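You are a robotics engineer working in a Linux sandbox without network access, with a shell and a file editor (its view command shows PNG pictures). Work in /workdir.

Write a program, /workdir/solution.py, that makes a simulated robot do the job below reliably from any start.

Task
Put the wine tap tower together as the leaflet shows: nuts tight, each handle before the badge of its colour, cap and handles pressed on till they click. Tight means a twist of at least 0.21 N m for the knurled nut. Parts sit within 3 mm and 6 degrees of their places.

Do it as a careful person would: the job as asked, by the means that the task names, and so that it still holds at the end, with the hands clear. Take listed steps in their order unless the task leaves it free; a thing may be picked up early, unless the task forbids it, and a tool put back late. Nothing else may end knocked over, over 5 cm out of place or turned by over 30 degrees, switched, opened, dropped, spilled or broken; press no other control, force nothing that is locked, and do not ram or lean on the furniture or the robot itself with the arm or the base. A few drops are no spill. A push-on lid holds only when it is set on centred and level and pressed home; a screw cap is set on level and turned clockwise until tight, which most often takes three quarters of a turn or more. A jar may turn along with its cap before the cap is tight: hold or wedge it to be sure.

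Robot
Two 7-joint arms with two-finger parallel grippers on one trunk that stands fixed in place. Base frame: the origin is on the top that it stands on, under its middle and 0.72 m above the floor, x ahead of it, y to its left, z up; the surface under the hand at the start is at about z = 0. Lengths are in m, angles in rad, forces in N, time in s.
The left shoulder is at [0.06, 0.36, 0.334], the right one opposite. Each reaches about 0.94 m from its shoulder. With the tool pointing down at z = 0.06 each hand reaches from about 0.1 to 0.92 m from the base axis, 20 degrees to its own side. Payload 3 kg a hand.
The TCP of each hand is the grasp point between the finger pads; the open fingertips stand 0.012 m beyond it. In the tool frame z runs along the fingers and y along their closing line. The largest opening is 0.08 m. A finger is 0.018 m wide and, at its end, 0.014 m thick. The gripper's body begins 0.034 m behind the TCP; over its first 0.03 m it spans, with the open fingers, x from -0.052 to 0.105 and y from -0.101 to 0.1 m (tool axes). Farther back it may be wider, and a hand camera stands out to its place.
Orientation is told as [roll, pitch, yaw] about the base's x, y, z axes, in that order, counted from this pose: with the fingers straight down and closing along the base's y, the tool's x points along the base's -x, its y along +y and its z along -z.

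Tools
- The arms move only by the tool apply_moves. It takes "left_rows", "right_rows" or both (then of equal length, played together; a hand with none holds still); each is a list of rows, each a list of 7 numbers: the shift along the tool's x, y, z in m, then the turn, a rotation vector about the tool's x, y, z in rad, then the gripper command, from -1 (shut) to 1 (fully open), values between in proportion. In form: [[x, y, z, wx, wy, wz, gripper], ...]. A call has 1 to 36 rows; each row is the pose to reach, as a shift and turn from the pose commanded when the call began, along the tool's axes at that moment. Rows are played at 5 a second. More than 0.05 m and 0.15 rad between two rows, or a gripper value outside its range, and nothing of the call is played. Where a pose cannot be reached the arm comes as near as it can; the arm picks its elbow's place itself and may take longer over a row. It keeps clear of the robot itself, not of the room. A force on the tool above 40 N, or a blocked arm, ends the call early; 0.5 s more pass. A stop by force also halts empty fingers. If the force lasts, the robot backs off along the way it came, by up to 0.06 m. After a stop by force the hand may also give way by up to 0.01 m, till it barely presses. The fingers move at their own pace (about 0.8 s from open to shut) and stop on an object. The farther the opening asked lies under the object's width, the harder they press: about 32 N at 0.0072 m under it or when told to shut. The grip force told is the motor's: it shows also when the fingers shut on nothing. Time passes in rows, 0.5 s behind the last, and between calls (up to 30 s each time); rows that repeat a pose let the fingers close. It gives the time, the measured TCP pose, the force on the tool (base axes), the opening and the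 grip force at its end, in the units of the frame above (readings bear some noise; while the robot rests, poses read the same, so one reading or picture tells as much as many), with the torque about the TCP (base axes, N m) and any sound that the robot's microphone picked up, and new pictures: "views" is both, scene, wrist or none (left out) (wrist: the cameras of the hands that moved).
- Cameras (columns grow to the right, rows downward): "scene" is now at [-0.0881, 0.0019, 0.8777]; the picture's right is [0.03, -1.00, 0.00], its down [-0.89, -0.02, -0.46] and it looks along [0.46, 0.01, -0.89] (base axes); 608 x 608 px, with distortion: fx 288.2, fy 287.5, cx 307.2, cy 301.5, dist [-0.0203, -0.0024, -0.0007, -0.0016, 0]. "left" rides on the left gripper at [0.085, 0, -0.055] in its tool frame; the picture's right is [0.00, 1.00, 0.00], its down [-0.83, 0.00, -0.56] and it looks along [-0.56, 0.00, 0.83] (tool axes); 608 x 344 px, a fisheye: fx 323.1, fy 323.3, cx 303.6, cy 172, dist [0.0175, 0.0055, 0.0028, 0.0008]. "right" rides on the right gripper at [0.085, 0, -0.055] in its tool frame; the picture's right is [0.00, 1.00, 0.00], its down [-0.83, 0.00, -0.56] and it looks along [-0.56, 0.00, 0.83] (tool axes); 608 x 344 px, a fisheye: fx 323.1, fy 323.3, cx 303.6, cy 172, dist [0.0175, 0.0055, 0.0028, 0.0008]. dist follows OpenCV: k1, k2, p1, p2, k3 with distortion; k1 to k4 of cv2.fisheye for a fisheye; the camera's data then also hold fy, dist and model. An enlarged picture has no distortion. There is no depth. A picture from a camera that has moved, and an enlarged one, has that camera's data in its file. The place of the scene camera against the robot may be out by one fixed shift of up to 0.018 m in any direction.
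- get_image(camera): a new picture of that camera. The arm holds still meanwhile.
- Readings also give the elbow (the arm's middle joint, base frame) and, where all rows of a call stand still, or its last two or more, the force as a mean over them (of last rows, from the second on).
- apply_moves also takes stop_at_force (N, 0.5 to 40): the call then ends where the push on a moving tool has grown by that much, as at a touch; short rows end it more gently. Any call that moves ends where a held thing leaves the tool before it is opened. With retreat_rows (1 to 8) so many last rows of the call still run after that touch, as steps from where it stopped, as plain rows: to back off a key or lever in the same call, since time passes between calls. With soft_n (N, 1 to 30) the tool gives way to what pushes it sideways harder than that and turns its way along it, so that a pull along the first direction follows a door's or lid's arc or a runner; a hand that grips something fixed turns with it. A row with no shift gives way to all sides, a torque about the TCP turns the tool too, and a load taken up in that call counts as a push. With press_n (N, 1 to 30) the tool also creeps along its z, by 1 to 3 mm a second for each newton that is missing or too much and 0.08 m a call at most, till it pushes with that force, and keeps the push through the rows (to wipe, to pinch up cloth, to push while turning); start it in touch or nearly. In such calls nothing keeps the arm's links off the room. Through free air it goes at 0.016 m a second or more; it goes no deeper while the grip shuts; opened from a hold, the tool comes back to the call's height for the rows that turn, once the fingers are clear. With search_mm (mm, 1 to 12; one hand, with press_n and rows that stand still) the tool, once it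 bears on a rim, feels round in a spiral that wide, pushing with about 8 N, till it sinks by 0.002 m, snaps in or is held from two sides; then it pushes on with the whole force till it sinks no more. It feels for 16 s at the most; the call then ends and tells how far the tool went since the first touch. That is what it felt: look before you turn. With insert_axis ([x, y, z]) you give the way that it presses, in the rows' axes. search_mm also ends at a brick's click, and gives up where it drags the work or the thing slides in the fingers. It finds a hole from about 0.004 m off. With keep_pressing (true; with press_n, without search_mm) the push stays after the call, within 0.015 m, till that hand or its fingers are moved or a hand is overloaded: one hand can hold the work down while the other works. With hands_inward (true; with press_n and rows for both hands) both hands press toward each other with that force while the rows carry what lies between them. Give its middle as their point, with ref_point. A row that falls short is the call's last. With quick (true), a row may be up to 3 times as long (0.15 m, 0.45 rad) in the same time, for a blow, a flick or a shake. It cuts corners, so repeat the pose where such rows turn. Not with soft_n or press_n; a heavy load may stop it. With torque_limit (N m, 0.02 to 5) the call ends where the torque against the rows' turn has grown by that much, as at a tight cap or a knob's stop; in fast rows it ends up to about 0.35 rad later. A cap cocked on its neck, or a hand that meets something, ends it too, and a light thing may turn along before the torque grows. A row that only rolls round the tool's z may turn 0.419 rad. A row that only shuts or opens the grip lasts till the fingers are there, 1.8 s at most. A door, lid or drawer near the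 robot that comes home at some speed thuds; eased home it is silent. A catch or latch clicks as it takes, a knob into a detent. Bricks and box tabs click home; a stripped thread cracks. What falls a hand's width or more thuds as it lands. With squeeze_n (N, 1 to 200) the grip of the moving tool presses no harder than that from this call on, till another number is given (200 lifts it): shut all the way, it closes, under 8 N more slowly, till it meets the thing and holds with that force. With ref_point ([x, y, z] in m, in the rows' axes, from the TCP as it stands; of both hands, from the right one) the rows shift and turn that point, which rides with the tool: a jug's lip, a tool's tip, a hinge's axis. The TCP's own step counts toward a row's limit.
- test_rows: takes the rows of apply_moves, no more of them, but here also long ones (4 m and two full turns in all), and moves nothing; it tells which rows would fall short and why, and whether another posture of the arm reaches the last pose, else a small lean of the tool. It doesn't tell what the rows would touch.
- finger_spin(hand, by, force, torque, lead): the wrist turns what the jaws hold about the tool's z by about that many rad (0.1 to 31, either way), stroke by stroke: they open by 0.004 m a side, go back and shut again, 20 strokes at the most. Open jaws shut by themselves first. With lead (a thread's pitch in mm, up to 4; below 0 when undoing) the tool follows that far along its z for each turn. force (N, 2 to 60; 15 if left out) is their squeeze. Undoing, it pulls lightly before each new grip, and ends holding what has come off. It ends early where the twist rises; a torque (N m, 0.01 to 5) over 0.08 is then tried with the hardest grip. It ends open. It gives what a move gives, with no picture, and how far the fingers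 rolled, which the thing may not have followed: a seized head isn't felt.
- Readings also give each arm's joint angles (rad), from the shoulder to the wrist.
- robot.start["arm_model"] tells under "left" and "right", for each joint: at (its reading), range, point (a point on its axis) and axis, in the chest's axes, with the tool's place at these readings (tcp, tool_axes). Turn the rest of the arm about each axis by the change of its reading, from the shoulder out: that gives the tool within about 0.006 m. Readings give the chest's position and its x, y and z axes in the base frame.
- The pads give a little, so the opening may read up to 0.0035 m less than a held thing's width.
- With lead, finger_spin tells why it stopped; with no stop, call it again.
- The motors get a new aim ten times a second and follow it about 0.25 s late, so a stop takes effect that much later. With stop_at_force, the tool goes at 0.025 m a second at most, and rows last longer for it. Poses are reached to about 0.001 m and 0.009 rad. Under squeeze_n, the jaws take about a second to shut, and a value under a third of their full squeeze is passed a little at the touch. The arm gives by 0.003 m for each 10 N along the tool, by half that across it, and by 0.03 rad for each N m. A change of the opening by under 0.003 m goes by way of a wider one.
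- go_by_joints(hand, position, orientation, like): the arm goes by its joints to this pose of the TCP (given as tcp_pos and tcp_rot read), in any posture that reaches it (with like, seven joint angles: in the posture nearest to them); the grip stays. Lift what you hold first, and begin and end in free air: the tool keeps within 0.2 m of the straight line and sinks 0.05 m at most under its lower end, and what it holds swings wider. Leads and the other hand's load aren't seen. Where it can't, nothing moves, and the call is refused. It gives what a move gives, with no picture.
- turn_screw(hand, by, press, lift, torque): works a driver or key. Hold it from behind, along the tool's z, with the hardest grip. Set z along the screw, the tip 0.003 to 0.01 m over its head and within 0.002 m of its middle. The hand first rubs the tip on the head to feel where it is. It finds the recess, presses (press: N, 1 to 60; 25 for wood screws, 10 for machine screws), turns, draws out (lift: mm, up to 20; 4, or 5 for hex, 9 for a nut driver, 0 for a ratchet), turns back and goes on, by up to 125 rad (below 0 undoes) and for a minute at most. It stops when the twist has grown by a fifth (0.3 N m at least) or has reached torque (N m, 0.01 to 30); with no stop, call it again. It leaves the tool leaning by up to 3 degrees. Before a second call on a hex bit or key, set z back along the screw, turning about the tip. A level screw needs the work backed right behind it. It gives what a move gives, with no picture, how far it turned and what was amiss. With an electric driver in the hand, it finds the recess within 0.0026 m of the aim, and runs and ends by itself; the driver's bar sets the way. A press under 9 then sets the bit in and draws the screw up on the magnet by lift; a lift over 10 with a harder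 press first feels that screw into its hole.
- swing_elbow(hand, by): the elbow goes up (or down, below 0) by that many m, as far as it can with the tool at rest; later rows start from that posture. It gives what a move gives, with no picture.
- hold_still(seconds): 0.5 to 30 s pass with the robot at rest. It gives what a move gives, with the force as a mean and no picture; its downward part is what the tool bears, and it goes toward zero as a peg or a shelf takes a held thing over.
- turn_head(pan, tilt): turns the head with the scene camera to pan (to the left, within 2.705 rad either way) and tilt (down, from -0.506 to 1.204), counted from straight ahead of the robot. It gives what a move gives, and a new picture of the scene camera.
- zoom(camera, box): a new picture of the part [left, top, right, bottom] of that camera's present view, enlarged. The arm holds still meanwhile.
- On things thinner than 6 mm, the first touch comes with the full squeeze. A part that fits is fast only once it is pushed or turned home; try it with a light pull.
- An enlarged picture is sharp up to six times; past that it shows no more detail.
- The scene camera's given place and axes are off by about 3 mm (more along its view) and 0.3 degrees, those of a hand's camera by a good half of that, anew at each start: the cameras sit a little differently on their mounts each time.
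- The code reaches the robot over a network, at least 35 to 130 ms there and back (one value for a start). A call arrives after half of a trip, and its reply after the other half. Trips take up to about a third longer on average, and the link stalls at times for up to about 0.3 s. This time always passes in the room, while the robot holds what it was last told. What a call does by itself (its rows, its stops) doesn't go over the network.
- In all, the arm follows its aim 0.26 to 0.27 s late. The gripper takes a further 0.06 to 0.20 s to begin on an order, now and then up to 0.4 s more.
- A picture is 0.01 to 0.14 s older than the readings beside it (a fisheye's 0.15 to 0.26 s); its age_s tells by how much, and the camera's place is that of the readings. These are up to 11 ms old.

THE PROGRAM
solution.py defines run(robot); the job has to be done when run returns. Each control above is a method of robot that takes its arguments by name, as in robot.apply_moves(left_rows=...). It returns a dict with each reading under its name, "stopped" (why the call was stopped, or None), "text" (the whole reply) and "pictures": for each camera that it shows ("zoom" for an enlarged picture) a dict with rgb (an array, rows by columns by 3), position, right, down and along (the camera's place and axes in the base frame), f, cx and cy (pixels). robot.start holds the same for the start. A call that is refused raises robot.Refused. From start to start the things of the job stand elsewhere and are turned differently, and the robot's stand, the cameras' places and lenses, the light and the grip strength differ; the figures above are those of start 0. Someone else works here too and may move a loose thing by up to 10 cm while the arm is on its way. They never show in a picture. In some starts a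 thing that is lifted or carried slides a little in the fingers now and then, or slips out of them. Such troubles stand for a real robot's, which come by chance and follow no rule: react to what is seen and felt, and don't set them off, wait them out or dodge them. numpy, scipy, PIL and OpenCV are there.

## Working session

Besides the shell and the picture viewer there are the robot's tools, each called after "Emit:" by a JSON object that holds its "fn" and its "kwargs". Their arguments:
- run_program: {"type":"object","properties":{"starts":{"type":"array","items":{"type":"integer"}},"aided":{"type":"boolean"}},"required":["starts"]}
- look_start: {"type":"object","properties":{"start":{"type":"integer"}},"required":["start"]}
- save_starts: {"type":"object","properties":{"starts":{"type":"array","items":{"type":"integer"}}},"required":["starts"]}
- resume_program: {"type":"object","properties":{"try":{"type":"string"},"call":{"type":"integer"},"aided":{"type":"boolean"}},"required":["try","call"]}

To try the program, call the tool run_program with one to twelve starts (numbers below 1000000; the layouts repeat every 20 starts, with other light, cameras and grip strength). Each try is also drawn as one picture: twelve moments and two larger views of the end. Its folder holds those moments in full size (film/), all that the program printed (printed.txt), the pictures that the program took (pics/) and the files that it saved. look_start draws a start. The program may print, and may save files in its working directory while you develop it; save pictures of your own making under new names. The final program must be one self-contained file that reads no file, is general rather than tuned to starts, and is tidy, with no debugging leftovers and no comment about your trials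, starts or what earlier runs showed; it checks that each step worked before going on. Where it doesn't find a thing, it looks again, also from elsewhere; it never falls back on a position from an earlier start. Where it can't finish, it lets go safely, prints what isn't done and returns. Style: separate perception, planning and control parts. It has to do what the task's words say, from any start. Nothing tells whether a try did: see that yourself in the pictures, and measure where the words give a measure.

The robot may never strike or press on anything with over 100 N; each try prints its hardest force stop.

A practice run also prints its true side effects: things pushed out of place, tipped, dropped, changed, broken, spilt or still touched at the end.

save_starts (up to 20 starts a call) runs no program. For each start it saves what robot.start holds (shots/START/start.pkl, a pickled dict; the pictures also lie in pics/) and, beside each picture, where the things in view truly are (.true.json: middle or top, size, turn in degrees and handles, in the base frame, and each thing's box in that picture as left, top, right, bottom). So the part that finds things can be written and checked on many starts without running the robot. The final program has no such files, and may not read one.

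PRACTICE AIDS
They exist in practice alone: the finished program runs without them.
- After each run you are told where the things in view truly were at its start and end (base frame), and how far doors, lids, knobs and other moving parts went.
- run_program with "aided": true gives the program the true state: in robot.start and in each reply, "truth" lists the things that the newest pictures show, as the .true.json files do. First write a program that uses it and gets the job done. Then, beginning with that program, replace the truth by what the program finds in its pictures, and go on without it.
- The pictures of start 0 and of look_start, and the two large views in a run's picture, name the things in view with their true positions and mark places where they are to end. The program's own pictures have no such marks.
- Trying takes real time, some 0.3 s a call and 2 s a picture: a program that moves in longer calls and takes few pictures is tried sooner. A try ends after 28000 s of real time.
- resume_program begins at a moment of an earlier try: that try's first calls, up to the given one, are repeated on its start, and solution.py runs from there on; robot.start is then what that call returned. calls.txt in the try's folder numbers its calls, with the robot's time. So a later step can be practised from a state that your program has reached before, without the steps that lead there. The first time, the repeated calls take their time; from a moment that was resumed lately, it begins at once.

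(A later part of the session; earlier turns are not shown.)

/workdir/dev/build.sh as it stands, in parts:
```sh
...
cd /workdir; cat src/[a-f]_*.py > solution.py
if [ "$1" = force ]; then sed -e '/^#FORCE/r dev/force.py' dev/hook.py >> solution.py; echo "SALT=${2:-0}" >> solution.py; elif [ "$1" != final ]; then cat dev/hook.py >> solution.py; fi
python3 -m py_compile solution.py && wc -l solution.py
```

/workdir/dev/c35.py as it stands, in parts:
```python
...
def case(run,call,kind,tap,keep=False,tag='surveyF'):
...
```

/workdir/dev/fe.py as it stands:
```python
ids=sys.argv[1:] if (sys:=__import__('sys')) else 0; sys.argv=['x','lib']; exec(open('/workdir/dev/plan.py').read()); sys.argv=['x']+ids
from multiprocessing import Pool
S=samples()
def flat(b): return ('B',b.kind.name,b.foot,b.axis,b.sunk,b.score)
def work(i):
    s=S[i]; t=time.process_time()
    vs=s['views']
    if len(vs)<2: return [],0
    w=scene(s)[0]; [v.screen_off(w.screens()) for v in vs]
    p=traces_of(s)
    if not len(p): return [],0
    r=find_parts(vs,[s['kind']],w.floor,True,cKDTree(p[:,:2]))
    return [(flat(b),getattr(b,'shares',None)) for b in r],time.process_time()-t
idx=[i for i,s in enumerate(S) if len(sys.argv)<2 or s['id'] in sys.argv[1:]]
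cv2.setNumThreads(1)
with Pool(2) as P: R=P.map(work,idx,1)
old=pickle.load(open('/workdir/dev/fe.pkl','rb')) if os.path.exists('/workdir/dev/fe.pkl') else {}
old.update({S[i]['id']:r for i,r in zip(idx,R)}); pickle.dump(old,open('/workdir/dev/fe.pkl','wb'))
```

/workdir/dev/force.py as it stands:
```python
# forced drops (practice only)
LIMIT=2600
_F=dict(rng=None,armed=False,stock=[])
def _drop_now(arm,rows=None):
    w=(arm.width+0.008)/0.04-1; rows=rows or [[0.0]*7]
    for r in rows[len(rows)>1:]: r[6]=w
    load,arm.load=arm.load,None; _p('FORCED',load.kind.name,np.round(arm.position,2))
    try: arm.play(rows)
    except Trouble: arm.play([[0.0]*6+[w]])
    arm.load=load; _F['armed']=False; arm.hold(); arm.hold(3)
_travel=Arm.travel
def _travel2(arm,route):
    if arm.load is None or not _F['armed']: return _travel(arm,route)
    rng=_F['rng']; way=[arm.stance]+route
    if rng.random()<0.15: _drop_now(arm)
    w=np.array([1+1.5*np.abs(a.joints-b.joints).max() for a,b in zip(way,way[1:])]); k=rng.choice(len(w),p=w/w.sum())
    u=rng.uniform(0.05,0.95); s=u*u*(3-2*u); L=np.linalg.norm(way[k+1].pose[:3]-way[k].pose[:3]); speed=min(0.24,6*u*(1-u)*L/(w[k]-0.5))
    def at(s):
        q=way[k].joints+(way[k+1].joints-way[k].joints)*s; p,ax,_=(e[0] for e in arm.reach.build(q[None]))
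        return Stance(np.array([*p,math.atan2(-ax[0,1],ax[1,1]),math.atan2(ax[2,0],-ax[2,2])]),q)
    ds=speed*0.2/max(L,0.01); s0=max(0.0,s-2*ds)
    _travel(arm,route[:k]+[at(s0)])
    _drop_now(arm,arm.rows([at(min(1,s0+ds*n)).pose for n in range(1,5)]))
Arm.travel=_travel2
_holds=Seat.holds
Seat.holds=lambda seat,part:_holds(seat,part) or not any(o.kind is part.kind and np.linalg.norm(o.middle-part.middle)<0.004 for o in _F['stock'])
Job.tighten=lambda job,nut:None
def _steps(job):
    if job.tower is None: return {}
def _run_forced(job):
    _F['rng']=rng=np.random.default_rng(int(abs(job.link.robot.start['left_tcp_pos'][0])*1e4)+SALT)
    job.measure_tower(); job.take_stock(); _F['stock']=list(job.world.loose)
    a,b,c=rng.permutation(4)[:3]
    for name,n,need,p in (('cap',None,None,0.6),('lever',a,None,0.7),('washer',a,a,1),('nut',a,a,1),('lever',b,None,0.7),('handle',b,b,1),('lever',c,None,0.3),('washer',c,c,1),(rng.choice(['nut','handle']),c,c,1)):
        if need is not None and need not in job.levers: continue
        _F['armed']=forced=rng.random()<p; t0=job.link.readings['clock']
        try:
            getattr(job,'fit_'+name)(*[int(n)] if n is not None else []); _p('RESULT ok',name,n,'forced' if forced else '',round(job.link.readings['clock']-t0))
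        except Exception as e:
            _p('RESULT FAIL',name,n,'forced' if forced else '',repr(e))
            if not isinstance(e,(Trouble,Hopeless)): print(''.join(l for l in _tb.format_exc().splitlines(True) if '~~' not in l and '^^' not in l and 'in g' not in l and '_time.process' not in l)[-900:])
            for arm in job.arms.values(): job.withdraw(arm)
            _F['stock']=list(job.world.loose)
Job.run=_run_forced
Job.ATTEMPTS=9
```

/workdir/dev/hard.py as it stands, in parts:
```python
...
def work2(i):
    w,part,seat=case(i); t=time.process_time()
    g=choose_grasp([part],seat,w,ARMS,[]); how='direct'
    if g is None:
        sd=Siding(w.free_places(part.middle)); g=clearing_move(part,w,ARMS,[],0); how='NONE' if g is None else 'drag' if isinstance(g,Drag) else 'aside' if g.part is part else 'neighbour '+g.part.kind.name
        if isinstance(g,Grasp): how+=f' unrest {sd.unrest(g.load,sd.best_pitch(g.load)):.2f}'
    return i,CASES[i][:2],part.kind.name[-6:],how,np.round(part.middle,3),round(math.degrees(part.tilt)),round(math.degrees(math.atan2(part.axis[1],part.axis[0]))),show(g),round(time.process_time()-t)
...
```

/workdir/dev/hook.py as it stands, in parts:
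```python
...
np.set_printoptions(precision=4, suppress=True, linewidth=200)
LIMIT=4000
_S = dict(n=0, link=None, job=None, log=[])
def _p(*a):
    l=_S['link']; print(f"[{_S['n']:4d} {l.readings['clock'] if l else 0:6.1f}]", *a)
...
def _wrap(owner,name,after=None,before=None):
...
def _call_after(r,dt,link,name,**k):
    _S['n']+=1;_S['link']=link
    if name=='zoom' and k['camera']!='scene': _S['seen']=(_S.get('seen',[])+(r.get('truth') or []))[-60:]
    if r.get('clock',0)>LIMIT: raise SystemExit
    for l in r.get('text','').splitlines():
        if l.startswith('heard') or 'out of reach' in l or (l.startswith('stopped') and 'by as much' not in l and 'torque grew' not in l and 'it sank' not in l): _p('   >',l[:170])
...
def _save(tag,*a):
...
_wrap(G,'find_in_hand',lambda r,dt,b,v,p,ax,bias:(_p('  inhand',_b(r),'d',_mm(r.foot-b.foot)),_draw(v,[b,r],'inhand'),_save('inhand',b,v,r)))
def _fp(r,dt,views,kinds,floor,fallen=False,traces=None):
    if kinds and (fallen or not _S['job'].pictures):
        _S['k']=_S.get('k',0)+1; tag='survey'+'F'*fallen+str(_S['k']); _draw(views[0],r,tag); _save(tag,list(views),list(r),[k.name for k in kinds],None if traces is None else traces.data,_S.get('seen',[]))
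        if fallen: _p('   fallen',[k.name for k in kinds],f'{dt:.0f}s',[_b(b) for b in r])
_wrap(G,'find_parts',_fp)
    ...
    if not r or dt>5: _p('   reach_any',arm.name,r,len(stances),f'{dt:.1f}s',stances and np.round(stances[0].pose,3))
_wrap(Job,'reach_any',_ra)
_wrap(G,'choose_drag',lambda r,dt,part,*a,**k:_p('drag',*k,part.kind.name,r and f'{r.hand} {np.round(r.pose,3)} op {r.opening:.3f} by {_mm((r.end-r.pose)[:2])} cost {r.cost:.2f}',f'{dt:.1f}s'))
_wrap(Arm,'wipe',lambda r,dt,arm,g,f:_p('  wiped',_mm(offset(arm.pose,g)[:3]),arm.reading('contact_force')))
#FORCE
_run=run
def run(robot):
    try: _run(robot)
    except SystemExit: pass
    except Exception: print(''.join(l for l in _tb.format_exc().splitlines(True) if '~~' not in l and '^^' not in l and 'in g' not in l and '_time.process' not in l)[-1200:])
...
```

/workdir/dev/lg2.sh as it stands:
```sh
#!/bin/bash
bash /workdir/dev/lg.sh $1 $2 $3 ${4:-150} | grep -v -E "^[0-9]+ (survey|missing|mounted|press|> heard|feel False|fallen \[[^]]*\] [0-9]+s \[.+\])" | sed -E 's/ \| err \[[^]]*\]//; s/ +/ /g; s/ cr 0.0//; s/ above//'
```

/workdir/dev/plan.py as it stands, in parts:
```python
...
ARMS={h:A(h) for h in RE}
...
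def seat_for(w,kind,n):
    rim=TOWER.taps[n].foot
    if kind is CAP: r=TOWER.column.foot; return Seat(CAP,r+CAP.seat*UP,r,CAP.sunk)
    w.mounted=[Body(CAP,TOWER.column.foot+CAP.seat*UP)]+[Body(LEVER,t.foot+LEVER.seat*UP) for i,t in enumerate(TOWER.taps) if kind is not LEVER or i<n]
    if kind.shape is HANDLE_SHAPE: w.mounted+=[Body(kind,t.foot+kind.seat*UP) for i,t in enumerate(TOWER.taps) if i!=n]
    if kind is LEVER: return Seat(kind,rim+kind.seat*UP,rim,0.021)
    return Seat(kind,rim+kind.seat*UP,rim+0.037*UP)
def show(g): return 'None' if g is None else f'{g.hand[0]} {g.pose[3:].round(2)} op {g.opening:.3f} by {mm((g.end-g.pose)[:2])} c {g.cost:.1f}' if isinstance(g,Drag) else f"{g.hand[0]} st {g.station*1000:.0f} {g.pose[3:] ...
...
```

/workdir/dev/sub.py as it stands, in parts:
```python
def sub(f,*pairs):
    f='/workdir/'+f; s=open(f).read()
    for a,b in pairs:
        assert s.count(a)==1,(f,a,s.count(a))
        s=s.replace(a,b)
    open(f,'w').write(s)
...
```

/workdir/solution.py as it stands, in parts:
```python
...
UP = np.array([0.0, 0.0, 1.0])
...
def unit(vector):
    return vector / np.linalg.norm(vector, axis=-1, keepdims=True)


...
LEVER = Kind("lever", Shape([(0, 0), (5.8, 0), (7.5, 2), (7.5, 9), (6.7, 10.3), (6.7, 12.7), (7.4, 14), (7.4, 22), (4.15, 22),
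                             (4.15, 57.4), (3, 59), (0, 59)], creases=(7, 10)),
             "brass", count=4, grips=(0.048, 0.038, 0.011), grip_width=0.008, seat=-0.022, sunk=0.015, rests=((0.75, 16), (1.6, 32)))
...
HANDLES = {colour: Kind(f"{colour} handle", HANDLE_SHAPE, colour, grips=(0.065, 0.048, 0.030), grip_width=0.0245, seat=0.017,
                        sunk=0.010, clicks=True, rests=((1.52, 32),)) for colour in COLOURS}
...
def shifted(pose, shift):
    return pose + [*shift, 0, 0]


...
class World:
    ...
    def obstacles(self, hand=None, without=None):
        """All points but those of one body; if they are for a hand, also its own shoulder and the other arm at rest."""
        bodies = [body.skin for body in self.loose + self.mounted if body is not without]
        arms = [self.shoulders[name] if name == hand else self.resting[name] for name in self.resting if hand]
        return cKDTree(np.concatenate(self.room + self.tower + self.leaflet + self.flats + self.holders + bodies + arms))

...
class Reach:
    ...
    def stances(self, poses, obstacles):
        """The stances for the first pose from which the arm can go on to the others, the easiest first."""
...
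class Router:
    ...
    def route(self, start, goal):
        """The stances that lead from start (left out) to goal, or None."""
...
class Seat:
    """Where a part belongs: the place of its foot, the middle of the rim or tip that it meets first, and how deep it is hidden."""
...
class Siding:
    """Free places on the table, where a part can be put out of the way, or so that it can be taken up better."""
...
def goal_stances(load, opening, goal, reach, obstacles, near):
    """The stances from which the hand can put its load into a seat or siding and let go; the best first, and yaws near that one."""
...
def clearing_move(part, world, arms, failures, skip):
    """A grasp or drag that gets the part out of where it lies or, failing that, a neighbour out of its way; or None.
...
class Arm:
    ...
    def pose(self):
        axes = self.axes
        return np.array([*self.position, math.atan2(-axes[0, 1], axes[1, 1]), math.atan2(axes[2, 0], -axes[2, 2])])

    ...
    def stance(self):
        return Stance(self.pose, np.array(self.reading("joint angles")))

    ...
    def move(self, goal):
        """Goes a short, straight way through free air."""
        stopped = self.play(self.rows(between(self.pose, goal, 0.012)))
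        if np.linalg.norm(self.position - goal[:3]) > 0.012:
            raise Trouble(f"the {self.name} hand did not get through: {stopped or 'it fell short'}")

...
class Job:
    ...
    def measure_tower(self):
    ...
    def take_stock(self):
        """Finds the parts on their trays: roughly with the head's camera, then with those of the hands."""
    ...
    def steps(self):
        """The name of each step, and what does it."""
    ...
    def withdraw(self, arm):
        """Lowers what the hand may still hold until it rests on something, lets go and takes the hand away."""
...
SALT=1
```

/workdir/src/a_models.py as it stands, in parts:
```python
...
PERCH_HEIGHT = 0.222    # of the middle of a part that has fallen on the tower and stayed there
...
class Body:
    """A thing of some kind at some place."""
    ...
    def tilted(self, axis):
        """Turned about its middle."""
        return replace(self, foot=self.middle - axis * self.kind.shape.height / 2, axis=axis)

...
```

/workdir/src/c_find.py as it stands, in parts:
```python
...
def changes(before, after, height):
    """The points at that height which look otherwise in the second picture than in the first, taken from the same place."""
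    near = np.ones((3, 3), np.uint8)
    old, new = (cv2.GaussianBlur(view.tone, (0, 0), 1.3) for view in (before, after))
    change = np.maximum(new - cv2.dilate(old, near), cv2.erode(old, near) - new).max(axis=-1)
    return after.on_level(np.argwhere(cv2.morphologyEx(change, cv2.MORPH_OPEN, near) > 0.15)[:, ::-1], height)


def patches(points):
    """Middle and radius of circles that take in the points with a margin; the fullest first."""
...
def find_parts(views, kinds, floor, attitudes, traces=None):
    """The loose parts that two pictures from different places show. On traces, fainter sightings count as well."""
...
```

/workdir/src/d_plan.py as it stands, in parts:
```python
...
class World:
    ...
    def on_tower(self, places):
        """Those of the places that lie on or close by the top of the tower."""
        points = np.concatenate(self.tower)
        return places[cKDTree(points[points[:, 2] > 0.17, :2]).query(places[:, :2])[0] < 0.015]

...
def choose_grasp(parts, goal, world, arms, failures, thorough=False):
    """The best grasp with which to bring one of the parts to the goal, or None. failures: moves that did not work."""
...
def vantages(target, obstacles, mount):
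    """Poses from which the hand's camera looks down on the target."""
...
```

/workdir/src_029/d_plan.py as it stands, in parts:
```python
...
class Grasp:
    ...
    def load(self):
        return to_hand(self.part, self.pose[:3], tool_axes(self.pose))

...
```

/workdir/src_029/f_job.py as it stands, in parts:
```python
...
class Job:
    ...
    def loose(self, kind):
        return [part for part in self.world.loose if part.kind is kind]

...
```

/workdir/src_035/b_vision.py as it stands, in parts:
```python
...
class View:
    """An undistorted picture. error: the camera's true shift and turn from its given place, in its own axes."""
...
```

```bash
cd /workdir; export OMP_NUM_THREADS=1 OPENBLAS_NUM_THREADS=1
sed -i 's/Siding(w.free_places(part.middle))/Siding(w,part.middle)/' dev/*.py; sed -i 's/w.floor,True,cKD/w.floor,as_fallen,cKD/' dev/fe.py
python3 - <<'E'
exec(open('/workdir/dev/sub.py').read())
sub('dev/hook.py',
 ('def _fp(r,dt,views,kinds,floor,fallen=False,traces=None):\n','def _fp(r,dt,views,kinds,floor,att,traces=None):\n    fallen=att is not as_stocked\n'),
 ("'F'*fallen+str","'F'*fallen+'P'*(att is as_perched)+str"),
 ("_p('   fallen',","_p('   perched' if att is as_perched else '   fallen',"),
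 ("    if r.get('clock',0)>LIMIT: raise SystemExit","    if r.get('clock',0)>LIMIT or _time.process_time()>CPU: raise SystemExit"),
 ("LIMIT=4000\n","LIMIT,CPU=4000,2500\n"),
 ("_wrap(Job,'reach_any',_ra)\n","""_wrap(Job,'reach_any',_ra)
def _dump(tag,job,arm,*more):
    w=job.world; _save(tag,w.loose,w.mounted,[w.tower,w.leaflet,w.holders,w.flats,w.berths],arm.name,arm.pose,arm.stance.joints,arm.opening,arm.width,arm.load,[(s.pose,s.joints) for s in arm.trail],*more)
def _ra0(r,dt,job,arm,stances):
    if not r and stances and (arm.load is not None or stances[0].pose[2]>0.7): _dump('stuck',job,arm,[(s.pose,s.joints) for s in stances])
_wrap(Job,'reach_any',_ra0)
_wrap(Job,'make_way',None,lambda job,parts:_dump('way',job,job.active or job.arms['left'],parts))
"""))
s=open('dev/force.py').read()
a=s.index('_holds=Seat.holds')
s=s[:a]+'''_holds=Seat.holds
Seat.holds=lambda seat,part:_holds(seat,part) or not any(o.kind is part.kind and np.linalg.norm(o.middle-part.middle)<0.004 for o in _F['stock'])
def _run_forced(job):
    _F['rng']=rng=np.random.default_rng(int(abs(job.link.robot.start['left_tcp_pos'][0])*1e4)+SALT)
    job.measure_tower(); job.take_stock(); _F['stock']=list(job.world.loose); bad=set()
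    for name,do in job.steps():
        tap=name[-1]
        if tap in bad: continue
        _F['armed']=forced=rng.random()<0.3; t0=job.link.readings['clock']
        try:
            do(); _p('RESULT ok',name[4:].replace(' of tap',''),'forced' if forced else '',round(job.link.readings['clock']-t0))
        except Exception as e:
            _p('RESULT FAIL',name[4:].replace(' of tap',''),'forced' if forced else '',repr(e)); bad.add(tap)
            if not isinstance(e,(Trouble,Hopeless)): print(''.join(l for l in _tb.format_exc().splitlines(True) if '~~' not in l and '^^' not in l and 'in g' not in l and '_time.process' not in l)[-900:])
            for arm in job.arms.values(): job.withdraw(arm)
            _F['stock']=list(job.world.loose)
    for arm in job.arms.values(): job.withdraw(arm)
Job.run=_run_forced
Job.ATTEMPTS=10
'''
s=s.replace('LIMIT=2600','LIMIT,CPU=3300,1500').replace("    if rng.random()<0.15: _drop_now(arm)\n","""    if rng.random()<0.15: _drop_now(arm)
    if arm.load.kind.long and route[-1].pose[2]>0.2 and rng.random()<0.15:
        _travel(arm,route); arm.move(shifted(arm.pose,0.03*UP)); arm.move(shifted(arm.pose,[rng.uniform(0.06,0.085),rng.uniform(-0.03,0.03),0])); _drop_now(arm)
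""")
open('dev/force.py','w').write(s)
E
sed -i 's/(survey|missing|mounted/(survey|missing|mounted/' dev/lg2.sh; cat dev/build.sh; bash dev/build.sh force 7; python3 -c "import ast;ast.parse(open('solution.py').read())"
cat > /tmp/t1.py <<'E'
exec(open('/workdir/dev/c35.py').read())
for run,call,kind,tap in (('035_start1',572,LEVER,0),('035_start4',551,LEVER,0),('035_start13',622,HANDLES['red'],3)):
    w,part,seat=case(run,call,kind,tap); t=time.process_time()
    g=clearing_move(part,w,ARMS,[],0); print(run,show(g),np.round(g.onward[-1].pose,2),len(g.onward),round(time.process_time()-t))
    w.loose.remove(part); load=g.load
    axis=unit(load.axis*[1,0,1]); load=replace(load,foot=load.at(g.station)*[1,0,1]-g.station*axis,axis=axis)
    t=time.process_time(); st=goal_stances(load,g.opening,Siding(w,g.above[:3]),RE[g.hand],w.obstacles(g.hand),g.pose[3]); print(len(st),[np.round(s.pose,2) for s in st[:3]],round(time.process_time()-t,1))
E
python3 /tmp/t1.py
```

```text
#!/bin/bash
cd /workdir; cat src/[a-f]_*.py > solution.py
if [ "$1" = force ]; then sed -e '/^#FORCE/r dev/force.py' dev/hook.py >> solution.py; echo "SALT=${2:-0}" >> solution.py; elif [ "$1" != final ]; then cat dev/hook.py >> solution.py; fi
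python3 -m py_compile solution.py && wc -l solution.py
2546 solution.py
035_start1 l st 11 [0.13 0.15] lean -1.41 skew 0.61 w 25 above c 3.1 [ 0.56 -0.24  0.05 -2.    0.15] 4 2
15 [array([ 0.55, -0.27,  0.05,  0.8 ,  0.15]), array([ 0.55, -0.28,  0.05,  1.  ,  0.15]), array([ 0.54, -0.27,  0.05,  0.6 ,  0.15])] 1.4
035_start4 l st 38 [ 0.28 -0.05] lean -1.70 skew 0.50 w 20 above c 2.5 [ 0.56 -0.25  0.06  0.6  -0.15] 5 2
37 [array([ 0.57, -0.26,  0.06,  0.4 , -0.15]), array([ 0.57, -0.26,  0.06,  0.28, -0.15]), array([ 0.57, -0.26,  0.06,  0.2 , -0.15])] 1.2
035_start13 r st 65 [-3.04  1.35] lean 1.35 skew 0.00 w 25 behind c 3.1 [ 0.57 -0.28  0.05 -3.   -0.25] 8 51
81 [array([ 0.57, -0.28,  0.05, -3.  , -0.25]), array([ 0.57, -0.28,  0.05, -3.04, -0.25]), array([ 0.56, -0.27,  0.05, -2.8 , -0.25])] 1.1
```

```bash
cd /workdir; export OMP_NUM_THREADS=1 OPENBLAS_NUM_THREADS=1
cat > /tmp/t2.py <<'E'
exec(open('/workdir/dev/c35.py').read())
import json
def pic(run,n):
    j=json.load(open(f'/workdir/runs/{run}/pics/{n}_zoom.json')); im=cv2.imread(f'/workdir/runs/{run}/pics/{n}_zoom.png')[...,::-1].copy()
    j=j.get('camera',j) if isinstance(j.get('camera'),dict) else j
    return View(dict(j,rgb=im,f=j.get('f',j.get('fx'))),np.zeros(6),[])
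print(open('/workdir/runs/035_start11/pics/650_zoom.json').read()[:400])
w,part,seat=case('035_start1',572,LEVER,0)
a,b=pic('035_start11',627),pic('035_start11',650)
tr=w.on_tower(changes(a,b,PERCH_HEIGHT)); print(len(tr),patches(tr))
t=time.process_time(); r=find_parts([b,b],[HANDLES['green']],w.floor,as_perched,cKDTree(tr[:,:2])); print([(mm(x.middle),round(x.tilt,2),round(x.score,2)) for x in r],time.process_time()-t)
for spot in ([0.41,-0.1,0.222],[0.41,0.05,0.222],[0.41,0.2,0.222]):
    spot=np.array(spot); h='left' if spot[1]>0 else 'right'
    print([(np.round(p,2),len(RE[h].stances([p],w.obstacles(h)))) for p in list(vantages(spot,w.obstacles(),np.array([0.085,0,-0.055])))[:4]])
p=Body(HANDLES['green'],np.array([0.401,-0.114,0.199]),score=1).tilted(unit(np.array([0.35,-0.1,1])))
w.loose=[x for x in w.loose if x.kind is not p.kind]+[p]; seat=seat_for(w,p.kind,0); print(show(choose_grasp([p],seat,w,ARMS,[])))
p=Body(LEVER,np.array([0.399,0.203,0.222-0.0295]),score=1).tilted(unit(np.array([0.9,0.3,0.1])))
w.loose+=[p]; seat=seat_for(w,p.kind,2); print(show(choose_grasp([p],seat,w,ARMS,[])),show(clearing_move(p,w,ARMS,[],0)))
p=Body(LEVER,np.array([0.404,0.15,0.213-0.0295]),score=1).tilted(unit(np.array([0.0,1,0.1])))
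w.loose[-1]=p; print(show(choose_grasp([p],seat,w,ARMS,[])),show(clearing_move(p,w,ARMS,[],0)))
E
python3 /tmp/t2.py
```

```text
{"position": [-0.0886, 0.0, 0.8771], "right": [-0.0004, -1.0, 0.0], "down": [-0.8907, 0.0004, -0.4547], "along": [0.4547, -0.0002, -0.8907], "f": 693.6, "cx": 86.3, "cy": 288.4, "age_s": 0.05}
872 [(array([ 0.4197, -0.1278,  0.222 ]), np.float64(0.0964963983763017))]
[([424.1, -131.4, 242.6], 0.75, np.float64(0.8))] 15.987460714000001
[(array([ 0.46, -0.03,  0.52,  0.  ,  0.47]), 24), (array([ 0.46, -0.17,  0.52,  0.  ,  0.47]), 32), (array([ 0.52, -0.1 ,  0.52,  0.  ,  0.64]), 21), (array([ 0.4 , -0.1 ,  0.53,  0.  ,  0.3 ]), 30)]
[(array([0.46, 0.12, 0.52, 0.  , 0.47]), 29), (array([ 0.46, -0.02,  0.52,  0.  ,  0.47]), 25), (array([0.52, 0.05, 0.52, 0.  , 0.64]), 22), (array([0.4 , 0.05, 0.53, 0.  , 0.3 ]), 28)]
[(array([0.46, 0.27, 0.52, 0.  , 0.47]), 22), (array([0.46, 0.13, 0.52, 0.  , 0.47]), 30), (array([0.52, 0.2 , 0.52, 0.  , 0.64]), 30), (array([0.4 , 0.2 , 0.53, 0.  , 0.3 ]), 23)]
r st 65 [-0.28  0.45] lean 0.10 skew 0.00 w 25 above c 1.4
l st 48 [0.32 0.85] lean -0.62 skew 0.00 w 8 above c 2.2 l st 48 [ 0.32 -0.25] lean -1.72 skew 0.00 w 8 above c 1.6
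None None
```

```bash
cd /workdir; bash dev/build.sh force 7; tail -3 solution.py; sed -n '/def survey(/,/def search/p' src/f_job.py
```

```text
2546 solution.py
    _p('END cpu',round(_time.process_time()))
    print('\n'*400,' '*3000)
SALT=7
    def survey(self, circles, kinds=KINDS, traces=None):
        """Looks at the parts within these circles. Kinds of which some are missing are also looked for on their sides."""
        def covered(part, views):
            return part.middle[2] < 0.12 and all(view.shows(view.pixel(part.middle), 1.3 * part.kind.shape.radius * view.scale(part.middle))
                                                 for view in views)

        def unchanged(part):
            return part.kind not in kinds or traces is not None and traces.query(part.middle[:2])[0] > part.kind.leeway

        def note(found, views):
            self.world.note([part for part in found if covered(part, views) and self.doubts(part) < (4 if part.score > SURE else 2)])

        pairs = [views for circle in circles if (views := self.look_twice(*circle))]
        lost = self.world.missing()
        self.world.loose = [part for part in self.world.loose if unchanged(part) or not any(covered(part, views) for views in pairs)]
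        for views in pairs:
            note(find_parts(views, [kind for kind in kinds if self.world.spare(kind)], self.world.floor, as_stocked), views)
        lost = [kind for kind in kinds if self.pictures and kind in lost + self.world.missing()]
        for views in pairs:
            note(find_parts(views, lost, self.world.floor, as_fallen, traces), views)

    def survey_tower(self, traces):
        """Looks for missing long parts on top of the tower, where these points of it have changed."""
        for circle in patches(traces)[:2]:
            kinds = [kind for kind in self.world.missing() if kind.long]
            if kinds and (views := self.look_twice(*circle)):
                self.world.note([part for part in find_parts(views, kinds, self.world.floor, as_perched, cKDTree(traces[:, :2]))
                                 if part.score > SEEN and self.doubts(part) < 2 and not any(same_thing(part, other) for other in self.world.mounted)])

    def take_stock(self):
        """Finds the parts on their trays: roughly with the head's camera, then with those of the hands."""
        self.rest_both()
        sightings = [body.middle for body in apart([body for spot in self.round_tower([-0.1], [0.34, -0.34, 0.0])
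                                                    for body in candidates(self.cameras.view("scene", spot, 0.2), KINDS, as_stocked, 0.72)])]
        spots = []
        while sightings:
            group = [place for place in sightings if level_gap(place, sightings[0]) < 0.25]
            spots.append((np.min(group, axis=0) + np.max(group, axis=0)) / 2)
            sightings = [place for place in sightings[1:] if level_gap(place, spots[-1]) > 0.125]
        self.survey([(spot, self.WIDE) for spot in spots])
        if self.world.missing():
            self.survey([(spot + [0.04, 0, 0], self.WIDE) for spot in spots])
        self.world.add_holders(self.tower)

    def picture_table(self):
        self.rest_both()
        self.pictures = [self.cameras.view("scene", spot, 0.4) for spot in self.round_tower([-0.1], [0.25, -0.35])]

    def review(self):
        """Finds out what has become of the parts since the table was last pictured."""
        def traces(height, places):
            spots = [np.array([*place[:2], height]) + grid(span(0.02, 0.005), span(0.02, 0.005), [0]) for place in places]
            return np.concatenate([changes(old, new, height) for old, new in zip(before, self.pictures)] + spots)

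        before, hints, self.hints = self.pictures, self.hints, []
        self.picture_table()
        points = traces(0.015, hints)
        points = points[(np.abs(points[:, 1]) < BENCH_SIDE + 0.02) & (points[:, 0] < BENCH_BACK + 0.02) & (points[:, 0] > 0)]
        if len(points):
            self.survey(patches(points)[:6], traces=cKDTree(points[:, :2]))
        self.survey_tower(self.world.on_tower(traces(PERCH_HEIGHT, [hint for hint in hints if hint[2] > 0.12])))
        if hints and self.world.missing():
            self.survey([(hints[-1] * [1, 1, 0], self.WIDE)], self.world.missing())

    def search(self, kind, spots):
```

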